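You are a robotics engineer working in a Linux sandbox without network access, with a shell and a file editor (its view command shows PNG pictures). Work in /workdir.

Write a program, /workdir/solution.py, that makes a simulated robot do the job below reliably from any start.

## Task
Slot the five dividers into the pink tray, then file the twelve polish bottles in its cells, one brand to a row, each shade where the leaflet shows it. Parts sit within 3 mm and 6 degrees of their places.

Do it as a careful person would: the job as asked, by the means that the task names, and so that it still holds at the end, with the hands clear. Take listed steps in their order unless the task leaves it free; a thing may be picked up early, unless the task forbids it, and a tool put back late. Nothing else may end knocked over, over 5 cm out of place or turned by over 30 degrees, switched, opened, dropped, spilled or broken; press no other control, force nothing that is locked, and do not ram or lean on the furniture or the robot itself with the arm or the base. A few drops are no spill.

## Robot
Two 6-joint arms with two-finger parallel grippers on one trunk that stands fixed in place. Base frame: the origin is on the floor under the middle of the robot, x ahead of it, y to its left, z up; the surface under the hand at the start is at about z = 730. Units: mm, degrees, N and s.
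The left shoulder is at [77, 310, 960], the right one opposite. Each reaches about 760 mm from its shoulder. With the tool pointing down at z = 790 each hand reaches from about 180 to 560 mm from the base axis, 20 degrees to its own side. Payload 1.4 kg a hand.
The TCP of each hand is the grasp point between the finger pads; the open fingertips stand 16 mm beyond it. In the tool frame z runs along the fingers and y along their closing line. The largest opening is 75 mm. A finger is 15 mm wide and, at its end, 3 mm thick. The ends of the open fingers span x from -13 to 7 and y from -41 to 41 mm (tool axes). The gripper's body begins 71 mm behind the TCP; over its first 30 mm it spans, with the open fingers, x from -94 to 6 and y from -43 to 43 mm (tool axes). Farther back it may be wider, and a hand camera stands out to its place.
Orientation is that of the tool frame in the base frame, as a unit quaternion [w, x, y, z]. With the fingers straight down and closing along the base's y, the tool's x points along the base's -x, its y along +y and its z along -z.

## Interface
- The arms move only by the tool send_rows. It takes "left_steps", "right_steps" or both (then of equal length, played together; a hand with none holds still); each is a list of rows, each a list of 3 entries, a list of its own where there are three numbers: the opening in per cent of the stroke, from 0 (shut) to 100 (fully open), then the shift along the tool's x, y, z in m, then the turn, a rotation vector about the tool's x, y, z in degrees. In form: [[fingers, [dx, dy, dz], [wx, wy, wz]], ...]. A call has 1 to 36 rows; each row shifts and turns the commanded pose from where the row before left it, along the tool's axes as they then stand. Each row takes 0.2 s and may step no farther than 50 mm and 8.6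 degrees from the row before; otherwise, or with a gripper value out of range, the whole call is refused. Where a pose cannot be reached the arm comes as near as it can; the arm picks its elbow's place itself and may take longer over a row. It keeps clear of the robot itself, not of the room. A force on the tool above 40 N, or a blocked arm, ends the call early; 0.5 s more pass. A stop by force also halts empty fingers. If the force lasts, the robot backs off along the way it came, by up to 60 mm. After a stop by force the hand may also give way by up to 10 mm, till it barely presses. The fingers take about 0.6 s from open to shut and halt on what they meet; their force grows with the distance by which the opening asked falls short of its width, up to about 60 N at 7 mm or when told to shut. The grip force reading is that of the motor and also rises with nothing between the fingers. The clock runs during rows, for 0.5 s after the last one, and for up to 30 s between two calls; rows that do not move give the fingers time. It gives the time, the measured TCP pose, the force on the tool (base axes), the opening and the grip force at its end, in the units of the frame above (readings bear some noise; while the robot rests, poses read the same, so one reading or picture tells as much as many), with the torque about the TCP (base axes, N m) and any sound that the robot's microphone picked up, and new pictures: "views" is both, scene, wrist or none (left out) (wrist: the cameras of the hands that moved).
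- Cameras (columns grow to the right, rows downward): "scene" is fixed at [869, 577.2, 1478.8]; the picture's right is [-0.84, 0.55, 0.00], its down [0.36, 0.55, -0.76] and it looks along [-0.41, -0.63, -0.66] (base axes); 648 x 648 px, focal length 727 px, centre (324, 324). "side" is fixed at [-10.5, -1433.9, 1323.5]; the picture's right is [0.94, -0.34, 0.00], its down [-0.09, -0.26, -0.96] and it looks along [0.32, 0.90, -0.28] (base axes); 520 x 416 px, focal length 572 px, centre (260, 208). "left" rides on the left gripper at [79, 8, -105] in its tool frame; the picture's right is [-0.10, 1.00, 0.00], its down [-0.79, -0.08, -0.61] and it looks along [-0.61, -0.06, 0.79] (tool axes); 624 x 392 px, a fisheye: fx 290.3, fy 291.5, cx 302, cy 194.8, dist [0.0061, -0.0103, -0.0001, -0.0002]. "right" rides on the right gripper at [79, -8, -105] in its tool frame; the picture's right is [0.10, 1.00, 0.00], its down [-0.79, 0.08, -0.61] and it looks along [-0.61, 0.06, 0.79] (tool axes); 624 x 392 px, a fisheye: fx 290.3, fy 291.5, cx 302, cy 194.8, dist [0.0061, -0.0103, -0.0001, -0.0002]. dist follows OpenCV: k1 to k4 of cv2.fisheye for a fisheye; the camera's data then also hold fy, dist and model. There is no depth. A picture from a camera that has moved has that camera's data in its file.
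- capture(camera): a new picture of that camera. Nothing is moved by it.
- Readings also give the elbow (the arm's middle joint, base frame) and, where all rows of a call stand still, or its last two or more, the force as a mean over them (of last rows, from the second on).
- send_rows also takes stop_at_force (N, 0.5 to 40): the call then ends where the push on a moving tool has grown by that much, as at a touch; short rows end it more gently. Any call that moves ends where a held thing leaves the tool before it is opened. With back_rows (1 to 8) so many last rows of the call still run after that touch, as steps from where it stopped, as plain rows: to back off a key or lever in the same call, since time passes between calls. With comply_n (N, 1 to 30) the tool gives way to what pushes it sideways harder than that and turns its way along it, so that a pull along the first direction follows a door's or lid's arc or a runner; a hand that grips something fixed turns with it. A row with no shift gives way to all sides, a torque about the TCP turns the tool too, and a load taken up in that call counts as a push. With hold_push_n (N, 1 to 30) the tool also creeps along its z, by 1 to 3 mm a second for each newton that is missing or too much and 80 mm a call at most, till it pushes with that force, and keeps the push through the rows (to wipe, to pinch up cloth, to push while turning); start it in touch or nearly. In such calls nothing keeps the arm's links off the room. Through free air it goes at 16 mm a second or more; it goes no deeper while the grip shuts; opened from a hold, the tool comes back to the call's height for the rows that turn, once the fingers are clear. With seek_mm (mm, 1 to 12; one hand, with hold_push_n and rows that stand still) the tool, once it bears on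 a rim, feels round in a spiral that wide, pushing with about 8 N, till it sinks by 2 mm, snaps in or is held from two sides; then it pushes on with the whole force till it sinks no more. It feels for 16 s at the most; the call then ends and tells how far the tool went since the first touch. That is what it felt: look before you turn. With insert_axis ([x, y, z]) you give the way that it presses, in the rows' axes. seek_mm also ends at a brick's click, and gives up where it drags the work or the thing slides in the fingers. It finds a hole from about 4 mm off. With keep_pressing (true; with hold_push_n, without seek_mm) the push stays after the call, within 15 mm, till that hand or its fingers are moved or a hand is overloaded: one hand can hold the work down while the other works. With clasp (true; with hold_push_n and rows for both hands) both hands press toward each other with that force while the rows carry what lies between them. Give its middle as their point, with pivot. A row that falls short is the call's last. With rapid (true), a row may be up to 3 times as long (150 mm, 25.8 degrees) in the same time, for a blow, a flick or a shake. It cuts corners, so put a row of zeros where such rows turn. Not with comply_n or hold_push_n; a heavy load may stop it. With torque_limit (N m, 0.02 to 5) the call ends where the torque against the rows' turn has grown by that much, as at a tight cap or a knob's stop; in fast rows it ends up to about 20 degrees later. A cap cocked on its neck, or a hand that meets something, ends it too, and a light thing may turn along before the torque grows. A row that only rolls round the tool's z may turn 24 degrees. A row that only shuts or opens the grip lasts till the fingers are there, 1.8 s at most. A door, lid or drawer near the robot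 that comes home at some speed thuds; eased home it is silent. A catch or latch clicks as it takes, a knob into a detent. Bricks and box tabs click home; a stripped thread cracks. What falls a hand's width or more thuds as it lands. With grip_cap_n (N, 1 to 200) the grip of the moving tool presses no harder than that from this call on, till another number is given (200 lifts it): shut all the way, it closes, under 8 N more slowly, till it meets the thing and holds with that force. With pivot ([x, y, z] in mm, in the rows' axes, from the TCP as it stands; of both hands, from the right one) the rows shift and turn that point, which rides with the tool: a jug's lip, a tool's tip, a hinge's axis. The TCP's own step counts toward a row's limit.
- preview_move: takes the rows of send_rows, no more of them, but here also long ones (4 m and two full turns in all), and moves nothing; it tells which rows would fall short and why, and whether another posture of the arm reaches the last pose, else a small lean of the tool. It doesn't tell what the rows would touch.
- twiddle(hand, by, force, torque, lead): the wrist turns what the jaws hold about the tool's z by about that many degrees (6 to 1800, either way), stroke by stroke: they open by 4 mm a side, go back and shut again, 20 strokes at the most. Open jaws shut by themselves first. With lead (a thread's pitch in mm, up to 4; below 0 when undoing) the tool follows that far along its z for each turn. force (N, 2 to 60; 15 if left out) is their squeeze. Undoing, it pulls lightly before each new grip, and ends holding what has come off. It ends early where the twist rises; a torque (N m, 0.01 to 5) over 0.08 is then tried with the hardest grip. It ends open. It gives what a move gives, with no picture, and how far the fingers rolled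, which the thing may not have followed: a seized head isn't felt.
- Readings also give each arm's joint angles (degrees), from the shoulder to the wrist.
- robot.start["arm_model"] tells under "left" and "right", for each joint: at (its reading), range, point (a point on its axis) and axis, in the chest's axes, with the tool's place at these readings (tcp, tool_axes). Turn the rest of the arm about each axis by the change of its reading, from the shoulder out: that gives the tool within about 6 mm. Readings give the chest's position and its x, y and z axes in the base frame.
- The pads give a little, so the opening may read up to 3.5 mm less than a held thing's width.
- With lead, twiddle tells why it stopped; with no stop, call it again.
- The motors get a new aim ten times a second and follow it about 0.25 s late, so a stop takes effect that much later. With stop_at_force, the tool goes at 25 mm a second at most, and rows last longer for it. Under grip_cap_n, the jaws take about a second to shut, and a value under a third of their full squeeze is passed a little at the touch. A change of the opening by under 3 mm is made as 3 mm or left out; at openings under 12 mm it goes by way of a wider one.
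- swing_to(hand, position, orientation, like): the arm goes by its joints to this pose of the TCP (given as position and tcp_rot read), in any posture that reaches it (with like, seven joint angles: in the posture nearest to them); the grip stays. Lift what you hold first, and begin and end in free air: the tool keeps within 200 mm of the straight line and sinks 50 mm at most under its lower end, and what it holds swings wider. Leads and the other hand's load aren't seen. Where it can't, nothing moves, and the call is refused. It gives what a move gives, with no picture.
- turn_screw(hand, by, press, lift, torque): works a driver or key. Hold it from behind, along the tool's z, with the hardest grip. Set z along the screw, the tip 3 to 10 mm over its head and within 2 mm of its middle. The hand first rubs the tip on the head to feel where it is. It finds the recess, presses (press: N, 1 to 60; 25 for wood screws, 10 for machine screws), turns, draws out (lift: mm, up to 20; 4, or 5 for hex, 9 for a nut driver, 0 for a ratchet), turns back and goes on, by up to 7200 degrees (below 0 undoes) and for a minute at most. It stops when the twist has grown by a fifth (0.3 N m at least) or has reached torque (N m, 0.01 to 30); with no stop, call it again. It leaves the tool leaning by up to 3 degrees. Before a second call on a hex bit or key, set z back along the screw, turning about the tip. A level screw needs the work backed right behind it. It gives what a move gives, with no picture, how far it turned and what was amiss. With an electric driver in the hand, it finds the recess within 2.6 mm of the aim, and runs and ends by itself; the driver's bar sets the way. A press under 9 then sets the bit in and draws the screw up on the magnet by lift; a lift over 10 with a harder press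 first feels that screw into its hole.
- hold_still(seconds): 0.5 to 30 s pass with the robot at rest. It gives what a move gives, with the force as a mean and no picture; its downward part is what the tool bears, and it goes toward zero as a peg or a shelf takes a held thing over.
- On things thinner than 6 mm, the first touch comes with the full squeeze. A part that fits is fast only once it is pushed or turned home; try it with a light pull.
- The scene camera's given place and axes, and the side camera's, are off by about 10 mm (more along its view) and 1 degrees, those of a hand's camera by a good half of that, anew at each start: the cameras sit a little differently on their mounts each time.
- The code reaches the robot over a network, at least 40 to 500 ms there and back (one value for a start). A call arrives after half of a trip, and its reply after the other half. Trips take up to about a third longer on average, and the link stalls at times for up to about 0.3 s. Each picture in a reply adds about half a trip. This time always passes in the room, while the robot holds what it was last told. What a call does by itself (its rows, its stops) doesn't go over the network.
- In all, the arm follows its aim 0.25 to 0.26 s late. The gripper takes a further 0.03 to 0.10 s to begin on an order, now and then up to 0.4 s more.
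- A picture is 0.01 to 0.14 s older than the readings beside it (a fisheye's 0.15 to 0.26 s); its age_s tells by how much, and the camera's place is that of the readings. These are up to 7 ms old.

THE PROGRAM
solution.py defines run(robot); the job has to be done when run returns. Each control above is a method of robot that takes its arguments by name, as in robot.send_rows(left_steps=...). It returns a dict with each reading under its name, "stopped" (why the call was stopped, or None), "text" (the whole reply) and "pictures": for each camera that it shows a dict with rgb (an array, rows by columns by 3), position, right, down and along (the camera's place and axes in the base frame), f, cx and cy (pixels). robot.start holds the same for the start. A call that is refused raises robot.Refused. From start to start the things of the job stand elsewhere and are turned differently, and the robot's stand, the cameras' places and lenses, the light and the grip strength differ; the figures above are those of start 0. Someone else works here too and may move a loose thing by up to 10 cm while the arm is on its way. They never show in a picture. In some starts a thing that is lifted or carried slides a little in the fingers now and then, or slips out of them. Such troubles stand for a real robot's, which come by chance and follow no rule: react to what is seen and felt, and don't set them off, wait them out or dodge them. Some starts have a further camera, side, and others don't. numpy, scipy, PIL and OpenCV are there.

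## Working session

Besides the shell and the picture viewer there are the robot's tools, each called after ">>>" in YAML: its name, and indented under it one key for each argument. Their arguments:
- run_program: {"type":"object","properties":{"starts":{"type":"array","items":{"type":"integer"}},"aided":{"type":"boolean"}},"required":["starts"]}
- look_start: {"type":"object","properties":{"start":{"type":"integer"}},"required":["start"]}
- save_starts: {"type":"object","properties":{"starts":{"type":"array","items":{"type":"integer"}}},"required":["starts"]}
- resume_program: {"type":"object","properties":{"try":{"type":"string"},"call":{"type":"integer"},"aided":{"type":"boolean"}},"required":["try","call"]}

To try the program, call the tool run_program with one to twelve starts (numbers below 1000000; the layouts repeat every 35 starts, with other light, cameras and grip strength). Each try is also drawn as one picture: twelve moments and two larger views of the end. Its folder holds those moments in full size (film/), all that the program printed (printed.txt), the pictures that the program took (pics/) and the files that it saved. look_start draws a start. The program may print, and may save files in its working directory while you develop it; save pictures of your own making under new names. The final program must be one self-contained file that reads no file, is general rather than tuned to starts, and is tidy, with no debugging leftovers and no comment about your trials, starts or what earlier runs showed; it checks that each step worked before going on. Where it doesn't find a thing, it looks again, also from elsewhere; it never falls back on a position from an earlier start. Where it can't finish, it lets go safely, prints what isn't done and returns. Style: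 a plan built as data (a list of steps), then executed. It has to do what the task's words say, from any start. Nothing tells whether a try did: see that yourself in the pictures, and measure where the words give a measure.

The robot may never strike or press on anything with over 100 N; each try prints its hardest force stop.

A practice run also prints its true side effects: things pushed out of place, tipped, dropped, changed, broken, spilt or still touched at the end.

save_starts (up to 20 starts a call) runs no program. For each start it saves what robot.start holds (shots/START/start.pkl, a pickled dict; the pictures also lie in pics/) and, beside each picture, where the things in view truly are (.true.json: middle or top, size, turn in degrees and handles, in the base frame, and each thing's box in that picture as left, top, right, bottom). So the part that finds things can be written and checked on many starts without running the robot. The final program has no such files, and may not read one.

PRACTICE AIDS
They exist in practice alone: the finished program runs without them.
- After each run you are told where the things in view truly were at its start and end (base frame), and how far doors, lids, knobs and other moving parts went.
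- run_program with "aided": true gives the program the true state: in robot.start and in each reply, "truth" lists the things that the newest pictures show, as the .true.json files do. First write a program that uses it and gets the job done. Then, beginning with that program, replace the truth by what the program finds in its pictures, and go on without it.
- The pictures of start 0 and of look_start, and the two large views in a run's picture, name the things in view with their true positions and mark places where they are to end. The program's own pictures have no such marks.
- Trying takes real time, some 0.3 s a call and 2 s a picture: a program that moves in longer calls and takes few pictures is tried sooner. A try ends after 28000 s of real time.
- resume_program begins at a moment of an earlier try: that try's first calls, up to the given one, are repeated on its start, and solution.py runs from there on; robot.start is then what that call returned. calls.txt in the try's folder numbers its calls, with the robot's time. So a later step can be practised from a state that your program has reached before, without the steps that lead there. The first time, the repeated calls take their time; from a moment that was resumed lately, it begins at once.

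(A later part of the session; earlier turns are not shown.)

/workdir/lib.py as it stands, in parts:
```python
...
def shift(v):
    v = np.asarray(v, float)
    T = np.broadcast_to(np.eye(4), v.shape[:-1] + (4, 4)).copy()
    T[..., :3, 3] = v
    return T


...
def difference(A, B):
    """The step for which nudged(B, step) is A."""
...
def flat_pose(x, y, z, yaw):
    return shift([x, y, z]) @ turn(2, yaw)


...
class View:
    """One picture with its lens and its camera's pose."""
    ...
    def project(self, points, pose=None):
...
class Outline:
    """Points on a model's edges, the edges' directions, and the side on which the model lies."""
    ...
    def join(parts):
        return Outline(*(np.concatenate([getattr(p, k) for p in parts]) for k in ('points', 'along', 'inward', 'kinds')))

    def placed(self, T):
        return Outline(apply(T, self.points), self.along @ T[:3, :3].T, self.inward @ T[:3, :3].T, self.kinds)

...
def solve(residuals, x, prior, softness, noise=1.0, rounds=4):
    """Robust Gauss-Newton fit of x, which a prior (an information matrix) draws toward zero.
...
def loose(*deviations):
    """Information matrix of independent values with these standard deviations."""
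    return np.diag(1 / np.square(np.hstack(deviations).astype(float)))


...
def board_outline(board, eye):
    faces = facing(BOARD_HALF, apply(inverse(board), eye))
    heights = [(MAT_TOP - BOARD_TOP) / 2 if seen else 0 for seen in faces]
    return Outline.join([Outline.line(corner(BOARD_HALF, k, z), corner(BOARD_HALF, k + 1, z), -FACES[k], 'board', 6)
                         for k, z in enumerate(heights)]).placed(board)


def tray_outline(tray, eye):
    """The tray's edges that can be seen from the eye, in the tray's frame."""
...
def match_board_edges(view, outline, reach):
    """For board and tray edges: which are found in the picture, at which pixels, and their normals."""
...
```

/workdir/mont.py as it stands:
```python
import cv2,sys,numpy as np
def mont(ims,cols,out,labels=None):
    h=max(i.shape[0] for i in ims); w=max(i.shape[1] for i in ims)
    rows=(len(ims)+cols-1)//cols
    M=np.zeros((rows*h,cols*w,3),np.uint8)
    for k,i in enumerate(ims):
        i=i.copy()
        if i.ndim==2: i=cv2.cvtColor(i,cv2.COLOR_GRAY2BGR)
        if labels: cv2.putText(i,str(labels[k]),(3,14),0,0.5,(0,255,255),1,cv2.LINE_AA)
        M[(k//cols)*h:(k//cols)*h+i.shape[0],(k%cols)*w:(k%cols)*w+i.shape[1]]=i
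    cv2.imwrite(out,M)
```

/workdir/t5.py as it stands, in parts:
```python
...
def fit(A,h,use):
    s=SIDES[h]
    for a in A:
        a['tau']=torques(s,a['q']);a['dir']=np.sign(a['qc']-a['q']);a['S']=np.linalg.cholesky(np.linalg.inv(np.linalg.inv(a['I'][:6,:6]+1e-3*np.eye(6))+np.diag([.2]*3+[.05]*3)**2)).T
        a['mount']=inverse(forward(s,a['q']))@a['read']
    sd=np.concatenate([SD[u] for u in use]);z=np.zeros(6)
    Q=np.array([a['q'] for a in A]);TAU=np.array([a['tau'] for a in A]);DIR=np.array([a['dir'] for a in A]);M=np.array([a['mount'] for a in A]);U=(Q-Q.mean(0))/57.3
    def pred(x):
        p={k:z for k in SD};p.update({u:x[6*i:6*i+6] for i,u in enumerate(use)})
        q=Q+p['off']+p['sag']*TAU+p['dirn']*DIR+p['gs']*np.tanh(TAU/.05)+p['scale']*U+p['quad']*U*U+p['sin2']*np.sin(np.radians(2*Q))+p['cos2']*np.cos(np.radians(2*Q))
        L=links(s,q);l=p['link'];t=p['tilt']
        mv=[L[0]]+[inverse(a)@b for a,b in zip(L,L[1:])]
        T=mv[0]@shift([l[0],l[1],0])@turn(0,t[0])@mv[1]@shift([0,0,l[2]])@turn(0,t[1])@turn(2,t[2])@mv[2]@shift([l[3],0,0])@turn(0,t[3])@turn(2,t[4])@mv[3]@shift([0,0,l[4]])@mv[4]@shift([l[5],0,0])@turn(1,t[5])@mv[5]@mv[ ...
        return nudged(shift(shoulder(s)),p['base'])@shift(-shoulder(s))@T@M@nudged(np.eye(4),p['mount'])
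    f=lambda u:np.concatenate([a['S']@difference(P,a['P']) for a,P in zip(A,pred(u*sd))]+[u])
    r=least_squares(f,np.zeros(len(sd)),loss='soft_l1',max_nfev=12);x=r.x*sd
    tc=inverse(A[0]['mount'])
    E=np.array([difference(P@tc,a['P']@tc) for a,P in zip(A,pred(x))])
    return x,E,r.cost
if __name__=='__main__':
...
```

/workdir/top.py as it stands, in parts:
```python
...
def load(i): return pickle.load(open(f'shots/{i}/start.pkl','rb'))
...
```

```bash
cd /workdir && B=off,mount,base,sag,dirn; python3 t5.py 110l $B,scale; python3 t5.py 124r $B,scale | grep -A22 '124 r'
```

```text
use ['off', 'mount', 'base', 'sag', 'dirn', 'scale']
101 l [-0.57 -0.76 -0.51  0.16 -2.26 -2.43] [-3.03 -4.59 -9.19 -0.05 -0.5  -0.07] [-1.44  0.27  0.37  0.3  -1.18  0.07] [-0.    0.08  0.09  0.14  0.01  0.  ] [-0.06 -0.03  0.04 -0.06 -0.09  0.02] [-0.13  0.32  0.06 -0.84 -0.61 -0.03] 132
101 r [-0.46  0.07 -0.93  2.07 -1.9  -1.15] [-6.5   0.24  0.58  0.22  0.02  0.27] [ 6.98 -1.6  -0.29 -0.34 -0.3  -0.05] [-0.    0.06  0.02  0.18 -0.01  0.  ] [-0.13 -0.07  0.01 -0.   -0.06 -0.02] [-0.42 -0.29  0.01  0.05  0.29 -0.14] 76
102 l [ 1.18  0.62 -1.37  2.97  3.75 -0.59] [-1.4   0.33 -4.36 -0.01  0.07  0.17] [ 3.64 -1.1   0.86  0.16 -0.16 -0.13] [ 0.    0.02 -0.02  0.23  0.02  0.  ] [-0.1  -0.03  0.04 -0.01 -0.01 -0.02] [-0.27 -0.72 -0.63 -0.66 -0.39 -0.26] 189
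102 r [-0.23  0.31 -0.31  0.86 -1.5  -3.73] [-2.29  1.92  1.33 -0.    0.15 -0.02] [ 2.14 -0.86  0.53 -0.26 -0.21 -0.02] [ 0.    0.02 -0.04  0.03 -0.01  0.  ] [-0.06 -0.04 -0.01 -0.01  0.01 -0.  ] [-0.33 -0.14 -0.08 -0.13  0.19 -0.23] 102
105 l [-0.51  0.34 -0.53  1.08 -1.18 -0.41] [-0.54  0.25  0.2  -0.09 -0.21 -0.11] [ 1.51  0.37  0.26  0.3  -0.44  0.06] [-0.    0.09 -0.01  0.04 -0.01 -0.  ] [-0.04 -0.03  0.04 -0.    0.02 -0.01] [-0.45 -0.28  0.03 -0.18  0.3  -0.22] 281
105 r [-0.84 -1.29  0.31  0.03 -0.78  2.75] [ 1.05 -1.27 -2.52 -0.05 -0.02  0.12] [-1.92 -0.26  0.22  0.09 -0.14 -0.09] [-0.   -0.01  0.09  0.02  0.01 -0.  ] [-0.01  0.   -0.01  0.   -0.01  0.  ] [-0.03  0.81 -0.46 -0.33 -0.25  0.11] 499
110 l [ 0.05  0.16 -0.57  0.93  0.87  0.8 ] [ 4.01  4.12  3.27  0.11 -0.35 -0.53] [ 3.01 -0.28 -1.9  -0.08 -0.84 -0.01] [-0.    0.07  0.05  0.3   0.01  0.  ] [-0.14 -0.08 -0.02 -0.04 -0.11 -0.06] [-0.04 -0.26  0.    0.14 -0.24  0.01] 74
    park 160 334 [-20.7   3.4  97.1  79.2  90.  -20.6] [-1. -1.  1.  1.  0. -1.] [-0.49 -1.62 -0.93 -0.1   0.14  0.06] [0.9  0.53 1.25 0.09 0.15 0.07]
    survey 203 247 [28.1 35.  64.6 79.8 89.6 -0.2] [ 1.  1.  1. -1.  1.  1.] [-0.76 -0.43 -0.03  0.    0.   -0.  ] [0.67 0.42 0.48 0.07 0.11 0.07]
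    survey 137 335 [19.5 51.5 37.5 75.5 89.8  0.2] [-1.  1.  1. -1.  1. -1.] [-0.84 -0.22 -0.15 -0.21 -0.16  0.08] [0.68 0.33 0.41 0.07 0.12 0.07]
    tray 120 210 [40.7 55.4 41.8 52.2 89.8  0.2] [ 1.  1.  1. -1.  1. -1.] [ 0.9  -0.45 -1.45 -0.14  0.   -0.01] [0.43 0.35 0.48 0.09 0.09 0.09]
    tray 116 272 [ 36.2  60.1  38.8  57.5  79.7 -23.9] [-1.  1.  1.  1. -1. -1.] [-0.26  0.05  0.12  0.13 -0.05 -0.01] [0.31 0.35 0.36 0.08 0.09 0.08]
    tray 80 255 [ 43.9  68.2  25.7  61.7 107.1  33.5] [ 1. -1.  1. -1.  1.  1.] [ 0.36 -0.4   0.08  0.    0.21 -0.04] [0.42 0.36 0.31 0.07 0.1  0.08]
    div 157 238 [ 44.7  34.7  84.8  54.8  83.8 -44.3] [ 1. -1.  1. -1. -1. -1.] [ 0.48  0.1  -0.14  0.08 -0.05 -0.03] [0.38 0.27 0.3  0.07 0.08 0.06]
    bottle 147 196 [ 25.2  32.1  92.5  55.5  89.3 -24.9] [ 1. -1.  1. -1.  1.  1.] [0.44 1.8  0.11 0.05 0.14 0.21] [0.51 0.3  0.41 0.07 0.1  0.06]
    bottle 94 320 [ 23.6  16.3 115.2  31.5  97.9  24.8] [-1. -1.  1. -1.  1.  1.] [ 1.34 -1.13  0.52  0.02 -0.13 -0.03] [0.42 0.39 0.38 0.07 0.08 0.08]
    bottle 143 298 [36.4 42.7 73.4 63.1 90.6 -4.5] [ 1.  1. -1.  1. -1. -1.] [-0.62 -0.26  0.04  0.04 -0.03 -0.02] [0.38 0.3  0.31 0.06 0.08 0.06]
    bottle 138 247 [36.1 34.7 87.8 48.9 90.9  8. ] [-1. -1.  1. -1.  1.  1.] [ 0.59 -0.95 -0.18 -0.02 -0.16  0.02] [0.35 0.31 0.33 0.06 0.08 0.07]
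    bottle 95 172 [15.8 38.8 79.2 51.2 89.6 -7.3] [-1.  1. -1.  1. -1. -1.] [ 0.62 -0.37 -0.08 -0.05  0.09 -0.08] [0.6  0.32 0.39 0.07 0.11 0.08]
    bottle 102 258 [13.1 48.5 63.1 67.5 89.7 25.4] [-1.  1. -1.  1.  1.  1.] [ 0.74 -0.05 -0.35 -0.11  0.04 -0.09] [0.55 0.4  0.34 0.08 0.11 0.08]
    bottle 88 258 [ 13.6  60.4  40.1  74.2  89.  -18.2] [ 1.  1. -1.  1. -1. -1.] [-1.79  0.27  0.    0.01 -0.04 -0.18] [0.73 0.27 0.36 0.07 0.14 0.08]
    bottle 107 266 [11.9 60.9 39.8 74.2 90.6 14.3] [-1.  1. -1.  1.  1.  1.] [ 0.42  0.16 -0.34 -0.1  -0.04 -0.08] [0.59 0.41 0.33 0.09 0.12 0.08]
    bottle 98 241 [ 20.7  65.6  32.7  52.2  84.6 -10.7] [ 1.  1.  1. -1. -1. -1.] [-0.58  0.25 -0.23  0.03  0.1  -0.02] [0.45 0.31 0.61 0.09 0.11 0.07]
    bottle 87 127 [22.9 66.1 32.5 52.5 98.2 15.2] [ 1.  1. -1.  1.  1.  1.] [ 0.91 -0.23 -0.47 -0.01  0.38 -0.03] [0.44 0.51 0.46 0.11 0.14 0.08]
110 r [ 0.72 -0.22  0.1  -1.    2.23 -1.4 ] [-0.52 -1.25 -0.15  0.02 -0.14 -0.17] [-0.78  0.83 -0.59 -0.19 -0.13  0.08] [ 0.    0.02  0.01 -0.02  0.    0.  ] [-0.03 -0.01 -0.    0.01 -0.01 -0.  ] [-0.17  0.19  0.12  0.14 -0.08 -0.25] 138
111 l [ 0.16 -0.3  -1.17  1.28  0.87 -1.86] [-2.98  2.3  -8.51  0.3   0.06  0.33] [ 1.8  -1.54 -2.99  0.03 -0.98 -0.02] [-0.    0.15  0.03  0.44  0.01 -0.  ] [-0.13 -0.03 -0.04 -0.03 -0.11 -0.06] [ 0.01 -0.32  0.58  0.32  0.59 -0.02] 54
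111 r [-0.47  0.39 -0.19  0.29 -0.84  2.75] [1.42 2.17 4.62 0.13 0.08 0.17] [ 1.81  0.71  0.05 -0.42 -0.36 -0.05] [ 0.    0.06 -0.04  0.   -0.01 -0.  ] [-0.14 -0.02  0.01  0.01  0.02  0.02] [-0.4  -0.28  0.22  0.27  0.41 -0.06] 131
124 l [-0.05 -1.98  0.8  -2.6  -1.03 -1.44] [ 0.58 -1.55 -1.63 -0.01 -0.09 -0.01] [-5.38  0.68 -0.21  0.12 -0.57  0.01] [ 0.    0.04  0.12  0.01  0.01 -0.  ] [-0.08  0.02  0.   -0.04 -0.06 -0.  ] [ 0.32  1.34 -0.02 -0.8  -0.3  -0.1 ] 177
124 r [-0.29  4.75 -1.23 -1.92 -0.39 -0.46] [ -2.23   2.27 -10.78   0.36   0.22   0.41] [-10.04  -0.23  -4.5   -0.11  -1.26  -0.03] [ 0.   -0.32  0.17  0.03  0.06  0.01] [-0.25  0.04  0.05 -0.06 -0.12 -0.02] [ 0.82  3.25  0.23 -0.01  0.08 -0.2 ] 266
[1.83 1.37 0.94 0.19 0.35 0.21] [0.69 0.73 0.44 0.08 0.13 0.08] 2118.082505836873
124 r [-0.29  4.75 -1.23 -1.92 -0.39 -0.46] [ -2.23   2.27 -10.78   0.36   0.22   0.41] [-10.04  -0.23  -4.5   -0.11  -1.26  -0.03] [ 0.   -0.32  0.17  0.03  0.06  0.01] [-0.25  0.04  0.05 -0.06 -0.12 -0.02] [ 0.82  3.25  0.23 -0.01  0.08 -0.2 ] 266
    park 165 336 [-20.6   2.8  97.8  80.2  90.4 -20.2] [-1. -1. -1. -1. -1. -1.] [-3.17  0.35 -0.1  -0.08 -0.12 -0.78] [0.87 0.57 1.42 0.09 0.15 0.07]
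    survey 193 269 [34.2 42.5 52.9 84.  89.6 -0.3] [ 1.  1. -1.  1.  1.  1.] [ 0.84 -1.82 -0.48  0.15  0.02 -0.1 ] [0.61 0.43 0.47 0.07 0.11 0.07]
    survey 119 320 [24.4 50.3 40.  69.9 89.7  0.2] [-1. -1.  1. -1.  1. -1.] [ 1.85 -0.34 -0.34  0.2   0.05  0.05] [0.64 0.35 0.52 0.08 0.12 0.07]
    tray 119 228 [39.5 58.7 36.1 55.  89.6  0.3] [ 1.  1.  1. -1.  1. -1.] [ 2.92  1.62 -0.45  0.3  -0.23  0.01] [0.39 0.36 0.43 0.08 0.09 0.08]
    tray 67 229 [ 45.2  62.5  36.   49.  104.8  22.9] [ 1.  1. -1. -1.  1.  1.] [-0.23  1.05 -1.24 -0.38  0.16 -0.08] [0.51 0.42 0.35 0.07 0.12 0.09]
    tray 117 211 [ 40.5  63.2  38.3  50.1  69.6 -32.5] [-1. -1. -1.  1. -1. -1.] [-0.36  1.33 -0.5  -0.08 -0.08  0.14] [0.27 0.31 0.28 0.07 0.07 0.07]
    div 139 315 [ 49.   42.8  71.6  57.8  83.  -39.7] [ 1. -1.  1.  1.  1. -1.] [ 0.12 -0.09  0.74  0.08  0.01  0.02] [0.33 0.28 0.29 0.07 0.07 0.06]
    bottle 186 124 [23.  28.3 99.4 53.3 89.4 10.5] [-1. -1.  1. -1.  1.  1.] [ 0.01  0.18 -0.    0.01  0.11  0.  ] [0.41 0.35 0.63 0.08 0.1  0.06]
    bottle 188 303 [ 25.1  19.1 111.   41.8  86.4 -24.7] [ 1. -1.  1. -1. -1. -1.] [ 0.47 -1.3   0.25 -0.02  0.13 -0.28] [0.45 0.27 0.5  0.07 0.1  0.06]
    bottle 131 305 [41.9 37.6 82.3 40.8 93.1 10.3] [ 1.  1. -1. -1.  1.  1.] [ 0.47 -0.29  0.29  0.1  -0.08  0.12] [0.34 0.3  0.35 0.06 0.08 0.07]
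    bottle 127 301 [ 42.3  47.9  63.4  58.3  87.1 -19.7] [ 1.  1. -1.  1. -1. -1.] [ 1.01 -0.18 -0.16  0.05  0.13  0.02] [0.35 0.28 0.3  0.07 0.07 0.06]
    bottle 108 262 [16.8 55.9 48.3 65.6 93.1 21.3] [ 1.  1. -1.  1.  1.  1.] [ 4.24 -5.06 -1.79  0.07  0.58 -0.46] [0.57 0.38 0.33 0.08 0.12 0.08]
    bottle 139 193 [ 18.9  66.7  27.9  80.2  88.4 -27.9] [ 1.  1. -1.  1. -1. -1.] [-5.28  0.84  1.2  -0.22 -0.05  0.09] [0.45 0.3  0.38 0.07 0.09 0.07]
    bottle 98 213 [22.6 66.8 28.6 72.  96.5 27.2] [ 1. -1.  1. -1.  1.  1.] [-3.64  1.31  1.09 -0.15  0.25  0.39] [0.52 0.34 0.32 0.07 0.12 0.07]
    bottle 104 386 [ 22.6  65.5  32.7  67.6  87.7 -10.8] [ 1. -1. -1.  1. -1. -1.] [-2.6   0.04  1.48 -0.07 -0.13  0.03] [0.41 0.27 0.34 0.06 0.09 0.06]
    bottle 75 162 [16.5 62.4 40.9 54.  95.8 13.4] [-1. -1.  1. -1.  1.  1.] [ 0.63 -1.04 -1.32  0.08  0.57  0.06] [1.12 2.22 0.53 0.43 0.2  0.32]
    bottle 122 374 [ 14.1  62.9  36.2  58.2  77.6 -28.7] [-1.  1. -1.  1. -1. -1.] [-2.18 -0.19  0.99 -0.1  -0.04 -0.03] [0.39 0.31 0.38 0.07 0.09 0.06]
    bottle 66 128 [18.4 65.7 32.9 51.8 95.1  9.7] [ 1.  1. -1. -1.  1.  1.] [-1.52 -1.72  0.41  0.39  0.59  0.36] [1.49 4.65 1.78 0.74 0.49 0.44]
    bottle 110 384 [ 15.8  61.3  44.3  48.9  76.3 -25.9] [-1. -1. -1.  1. -1. -1.] [ 0.9  -2.16  0.14  0.01  0.05 -0.27] [0.38 0.29 0.34 0.06 0.09 0.06]
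    bottle 104 356 [  7.   68.2  27.2  58.   74.4 -29.2] [-1.  1. -1.  1. -1. -1.] [-5.77  1.37  2.97 -0.09 -0.32  0.15] [0.49 0.44 0.49 0.07 0.12 0.06]
[1.83 1.37 0.94 0.19 0.35 0.21] [0.69 0.73 0.44 0.08 0.13 0.08] 2118.082505836873
```

```bash
cd /workdir && python3 - <<'E'
import re
s=open('t5.py').read()
s=s.replace("""    f=lambda u:np.concatenate([a['S']@difference(P,a['P']) for a,P in zip(A,pred(u*sd))]+[u])
    r=least_squares(f,np.zeros(len(sd)),loss='soft_l1',max_nfev=12);x=r.x*sd
""","""    f=lambda x:np.concatenate([a['S']@difference(P,a['P']) for a,P in zip(A,pred(x))])
    x,_,r=solve(f,0*sd,loose(sd),1e3,rounds=2);x,_,r=solve(f,x,loose(sd),3,rounds=4);cost=(9*np.log(1+r*r/9)).sum()+((x/sd)**2).sum()
""").replace("return x,E,r.cost","return x,E,cost")
open('t5.py','w').write(s)
E
B=off,mount,base,sag,dirn; python3 t5.py q $B $B,scale $B,link $B,tilt $B,gs; python3 t5.py 124r $B
```

```text
use ['off', 'mount', 'base', 'sag', 'dirn']
[1.37 1.05 0.82 0.15 0.2  0.18] [0.39 0.34 0.3  0.05 0.08 0.05] 3112.8310440254977
use ['off', 'mount', 'base', 'sag', 'dirn', 'scale']
[1.27 1.04 0.63 0.14 0.2  0.18] [0.41 0.33 0.25 0.05 0.08 0.05] 2810.619246957309
use ['off', 'mount', 'base', 'sag', 'dirn', 'link']
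[1.14 1.01 0.74 0.14 0.2  0.18] [0.34 0.3  0.23 0.05 0.08 0.05] 2843.770115203053
use ['off', 'mount', 'base', 'sag', 'dirn', 'tilt']
[1.25 0.98 0.8  0.15 0.19 0.17] [0.36 0.32 0.29 0.05 0.08 0.05] 2855.8741816243246
use ['off', 'mount', 'base', 'sag', 'dirn', 'gs']
[1.36 1.04 0.83 0.15 0.2  0.18] [0.35 0.34 0.28 0.05 0.07 0.05] 3004.9955170185945
use ['off', 'mount', 'base', 'sag', 'dirn']
101 l [-0.68  0.65  1.24 -1.54 -2.2  -2.47] [ -3.2    1.33 -16.14  -0.01  -0.54  -0.04] [-1.98 -0.84 -0.64  0.15 -1.6   0.07] [ 0.    0.04 -0.05  0.33  0.25  0.  ] [-0.13 -0.04  0.02  0.01 -0.08 -0.04] 154
101 r [-0.42 -0.39 -0.47  2.69 -1.75 -1.09] [-6.35  0.44  0.15  0.03  0.11  0.32] [ 9.35 -1.13 -5.36 -0.31 -0.35 -0.05] [ 0.    0.05 -0.02  0.17 -0.26 -0.01] [-0.13 -0.06 -0.01 -0.07 -0.08 -0.04] 218
102 l [ 1.17 -0.68 -0.34  4.62  3.88 -0.61] [-0.31  3.14 -8.77 -0.52  0.13  0.14] [  8.4   -4.24 -13.17   0.05  -0.24  -0.13] [ 0.    0.06 -0.29  0.93  0.58 -0.  ] [-0.16 -0.    0.01 -0.07 -0.11 -0.09] 291
102 r [-0.21 -0.38  0.61  1.34 -1.51 -3.73] [-2.9   3.63  1.03 -0.22  0.1  -0.08] [ 4.36 -0.46 -5.59 -0.12 -0.9  -0.02] [ 0.    0.07 -0.12  0.28 -0.01 -0.01] [-0.12 -0.05 -0.02 -0.04 -0.05 -0.03] 160
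105 l [-0.09  1.51 -1.31  2.51 -0.93  0.05] [-0.82 -4.48  1.97 -0.64 -0.29 -0.25] [ 6.13  2.61 -1.71  0.11 -1.52  0.01] [ 0.    0.04  0.05  0.15 -0.18  0.01] [-0.14 -0.05  0.05 -0.09 -0.11 -0.02] 426
105 r [-0.27 -0.04  0.68 -1.76 -0.85  3.1 ] [ -0.25   1.01 -11.42  -0.06  -0.14   0.2 ] [-6.61 -2.24  1.27 -0.14 -0.63 -0.03] [ 0.    0.06 -0.12  0.43  0.21 -0.  ] [-0.13 -0.01  0.03  0.01 -0.07 -0.  ] 231
110 l [0.13 0.2  0.27 0.75 0.75 0.88] [ 4.9   5.05  2.57  0.08 -0.24 -0.46] [ 3.62 -0.29 -2.79 -0.06 -0.83 -0.02] [ 0.    0.05 -0.02  0.27 -0.07  0.01] [-0.14 -0.07 -0.   -0.03 -0.12 -0.06] 137
110 r [ 0.42 -0.2   0.21 -1.23  1.96 -1.76] [-2.02 -2.18  1.49 -0.09 -0.47 -0.35] [-1.77  4.43  1.5  -0.08 -0.52  0.05] [0.   0.04 0.1  0.1  0.21 0.  ] [-0.15 -0.05 -0.01 -0.02 -0.09 -0.05] 116
111 l [ 0.14  0.8  -0.3   0.9   0.97 -1.92] [-2.95  2.34 -8.7   0.17  0.06  0.31] [ 3.01 -1.9  -2.56 -0.07 -1.04 -0.02] [ 0.    0.03  0.04  0.27 -0.17 -0.  ] [-0.14 -0.04 -0.02 -0.03 -0.11 -0.06] 177
111 r [-0.33  0.14 -0.45  0.83 -1.    2.95] [1.77 0.71 8.55 0.18 0.04 0.07] [ 2.16 -1.22 -3.2  -0.34 -0.94 -0.04] [ 0.    0.05  0.07 -0.03  0.3  -0.01] [-0.16 -0.04 -0.   -0.02 -0.03 -0.01] 182
124 l [-0.    0.44 -0.38 -3.74 -1.01 -1.41] [ 1.19  2.15 -1.45  0.23 -0.11 -0.08] [-14.12   1.44   5.21   0.07  -1.29  -0.  ] [0.   0.05 0.17 0.29 0.46 0.01] [-0.16  0.03  0.01 -0.03 -0.11 -0.1 ] 254
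124 r [-0.15  0.07  2.04 -1.89  0.01 -0.37] [-1.97  2.27 -9.49  0.25  0.45  0.5 ] [-12.31  -2.31  -2.51   0.08  -1.21  -0.02] [ 0.    0.13 -0.6   0.43 -0.09  0.02] [-0.16  0.03 -0.   -0.1  -0.13 -0.04] 766
    park 165 336 [-20.6   2.8  97.8  80.2  90.4 -20.2] [-1. -1. -1. -1. -1. -1.] [-0.91 -0.26  1.01 -0.07 -0.08 -0.07] [0.87 0.57 1.42 0.09 0.15 0.07]
    survey 193 269 [34.2 42.5 52.9 84.  89.6 -0.3] [ 1.  1. -1.  1.  1.  1.] [ 0.39 -1.91 -1.84  0.17  0.09 -0.03] [0.61 0.43 0.47 0.07 0.11 0.07]
    survey 119 320 [24.4 50.3 40.  69.9 89.7  0.2] [-1. -1.  1. -1.  1. -1.] [ 1.68 -0.79 -1.67  0.23  0.22  0.01] [0.64 0.35 0.52 0.08 0.12 0.07]
    tray 119 228 [39.5 58.7 36.1 55.  89.6  0.3] [ 1.  1.  1. -1.  1. -1.] [ 2.53  1.53 -0.07  0.42 -0.22 -0.09] [0.39 0.36 0.43 0.08 0.09 0.08]
    tray 67 229 [ 45.2  62.5  36.   49.  104.8  22.9] [ 1.  1. -1. -1.  1.  1.] [ 0.19  0.19 -0.37 -0.2   0.06 -0.28] [0.51 0.42 0.35 0.07 0.12 0.09]
    tray 117 211 [ 40.5  63.2  38.3  50.1  69.6 -32.5] [-1. -1. -1.  1. -1. -1.] [-0.24 -0.02  0.1  -0.05 -0.11 -0.04] [0.27 0.31 0.28 0.07 0.07 0.07]
    div 139 315 [ 49.   42.8  71.6  57.8  83.  -39.7] [ 1. -1.  1.  1.  1. -1.] [ 0.1  -0.16  0.35  0.07  0.03 -0.03] [0.33 0.28 0.29 0.07 0.07 0.06]
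    bottle 186 124 [23.  28.3 99.4 53.3 89.4 10.5] [-1. -1.  1. -1.  1.  1.] [ 0.16 -0.15 -0.29  0.06  0.1   0.03] [0.41 0.35 0.63 0.08 0.1  0.06]
    bottle 188 303 [ 25.1  19.1 111.   41.8  86.4 -24.7] [ 1. -1.  1. -1. -1. -1.] [ 0.44 -0.4   1.09 -0.02  0.2  -0.06] [0.45 0.27 0.5  0.07 0.1  0.06]
    bottle 131 305 [41.9 37.6 82.3 40.8 93.1 10.3] [ 1.  1. -1. -1.  1.  1.] [ 1.16  0.15 -0.18  0.12 -0.02  0.  ] [0.34 0.3  0.35 0.06 0.08 0.07]
    bottle 127 301 [ 42.3  47.9  63.4  58.3  87.1 -19.7] [ 1.  1. -1.  1. -1. -1.] [ 0.71 -0.21 -0.93  0.05  0.16 -0.02] [0.35 0.28 0.3  0.07 0.07 0.06]
    bottle 108 262 [16.8 55.9 48.3 65.6 93.1 21.3] [ 1.  1. -1.  1.  1.  1.] [ 3.97 -3.56 -2.87  0.14  0.46 -0.23] [0.57 0.38 0.33 0.08 0.12 0.08]
    bottle 139 193 [ 18.9  66.7  27.9  80.2  88.4 -27.9] [ 1.  1. -1.  1. -1. -1.] [-7.11  2.29  1.84 -0.17 -0.13  0.42] [0.45 0.3  0.38 0.07 0.09 0.07]
    bottle 98 213 [22.6 66.8 28.6 72.  96.5 27.2] [ 1. -1.  1. -1.  1.  1.] [-4.41  2.18  2.1  -0.01 -0.04  0.51] [0.52 0.34 0.32 0.07 0.12 0.07]
    bottle 104 386 [ 22.6  65.5  32.7  67.6  87.7 -10.8] [ 1. -1. -1.  1. -1. -1.] [-3.97  1.37  1.75  0.01 -0.22  0.23] [0.41 0.27 0.34 0.06 0.09 0.06]
    bottle 75 162 [16.5 62.4 40.9 54.  95.8 13.4] [-1. -1.  1. -1.  1.  1.] [ 0.78 -0.5  -1.19  0.2   0.42  0.14] [1.12 2.22 0.53 0.43 0.2  0.32]
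    bottle 122 374 [ 14.1  62.9  36.2  58.2  77.6 -28.7] [-1.  1. -1.  1. -1. -1.] [-3.2   0.86  0.85 -0.07 -0.01  0.16] [0.39 0.31 0.38 0.07 0.09 0.06]
    bottle 66 128 [18.4 65.7 32.9 51.8 95.1  9.7] [ 1.  1. -1. -1.  1.  1.] [-2.47  0.19  0.97  0.51  0.5   0.57] [1.49 4.65 1.78 0.74 0.49 0.44]
    bottle 110 384 [ 15.8  61.3  44.3  48.9  76.3 -25.9] [-1. -1. -1.  1. -1. -1.] [ 0.22 -1.12 -0.41  0.04  0.09 -0.12] [0.38 0.29 0.34 0.06 0.09 0.06]
    bottle 104 356 [  7.   68.2  27.2  58.   74.4 -29.2] [-1.  1. -1.  1. -1. -1.] [-6.93  3.36  3.78 -0.06 -0.36  0.44] [0.49 0.44 0.49 0.07 0.12 0.06]
[1.37 1.05 0.82 0.15 0.2  0.18] [0.39 0.34 0.3  0.05 0.08 0.05] 3112.8310440254977
```

```bash
cd /workdir && cat > dbg.py <<'E'
import cv2,numpy as np
from mont import mont
def canvas(v,k=2): return cv2.resize(np.ascontiguousarray(v.rgb[...,::-1]),None,fx=k,fy=k,interpolation=cv2.INTER_CUBIC)
def dots(im,px,col,k=2,r=1):
    for p in np.asarray(px).reshape(-1,2):
        if np.all(np.abs(p)<3000): cv2.circle(im,tuple(np.round(((p+.5)*k-.5)*16).astype(int).tolist()),int(r*16),col,-1,cv2.LINE_AA,4)
    return im
E
cat > t6.py <<'E'
import pickle,sys
from lib import *
from dbg import *
PO=pickle.load(open('poses.pkl','rb'));s=int(sys.argv[1])
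D=pickle.load(open(f'runs/008_start{s}/log.pkl','rb'))
o=np.array(min(t['centre'] for t in D['truth'] if t['name']=='long divider'))
board=flat_pose(o[0]+125,o[1]-85,736,0);tray=board@shift([60,0,0]);ims=[]
print([(i,a['h'][0],a['q'][0]) for i,a in enumerate(PO[s])])
for i in map(int,sys.argv[2:]):
    l=D['log'][i];v=View(l['r']['pictures'][l['h']]);v.pose=PO[s][i]['P']
    ol=Outline.join([board_outline(board,v.eye),tray_outline(tray,v.eye).placed(tray)])
    f,px,n=match_board_edges(v,ol,2);im=canvas(v,1.5);dots(im,v.project(ol.points),(255,0,0),1.5);dots(im,px,(0,255,0),1.5);ims.append(im)
mont(ims,2,'v/a.png',sys.argv[2:])
E
python3 t6.py 124 27 28 29 35
```

```text
[(0, 'l', np.float64(-20.4)), (1, 'r', np.float64(-20.6)), (2, 'l', np.float64(4.9)), (3, 'l', np.float64(1.9)), (4, 'l', np.float64(26.9)), (5, 'l', np.float64(23.8)), (6, 'l', np.float64(20.7)), (7, 'l', np.float64(25.7)), (8, 'l', np.float64(14.7)), (9, 'l', np.float64(16.3)), (10, 'l', np.float64(-2.2)), (11, 'l', np.float64(-3.1)), (12, 'l', np.float64(-2.0)), (13, 'l', np.float64(-2.6)), (14, 'l', np.float64(-0.8)), (15, 'l', np.float64(-2.3)), (16, 'r', np.float64(34.2)), (17, 'r', np.float64(24.4)), (18, 'r', np.float64(39.5)), (19, 'r', np.float64(45.2)), (20, 'r', np.float64(40.5)), (21, 'r', np.float64(49.0)), (22, 'r', np.float64(23.0)), (23, 'r', np.float64(25.1)), (24, 'r', np.float64(41.9)), (25, 'r', np.float64(42.3)), (26, 'r', np.float64(16.8)), (27, 'r', np.float64(18.9)), (28, 'r', np.float64(22.6)), (29, 'r', np.float64(22.6)), (30, 'r', np.float64(16.5)), (31, 'r', np.float64(14.1)), (32, 'r', np.float64(18.4)), (33, 'r', np.float64(15.8)), (34, 'r', np.float64(11.0)), (35, 'r', np.float64(7.0))]
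```

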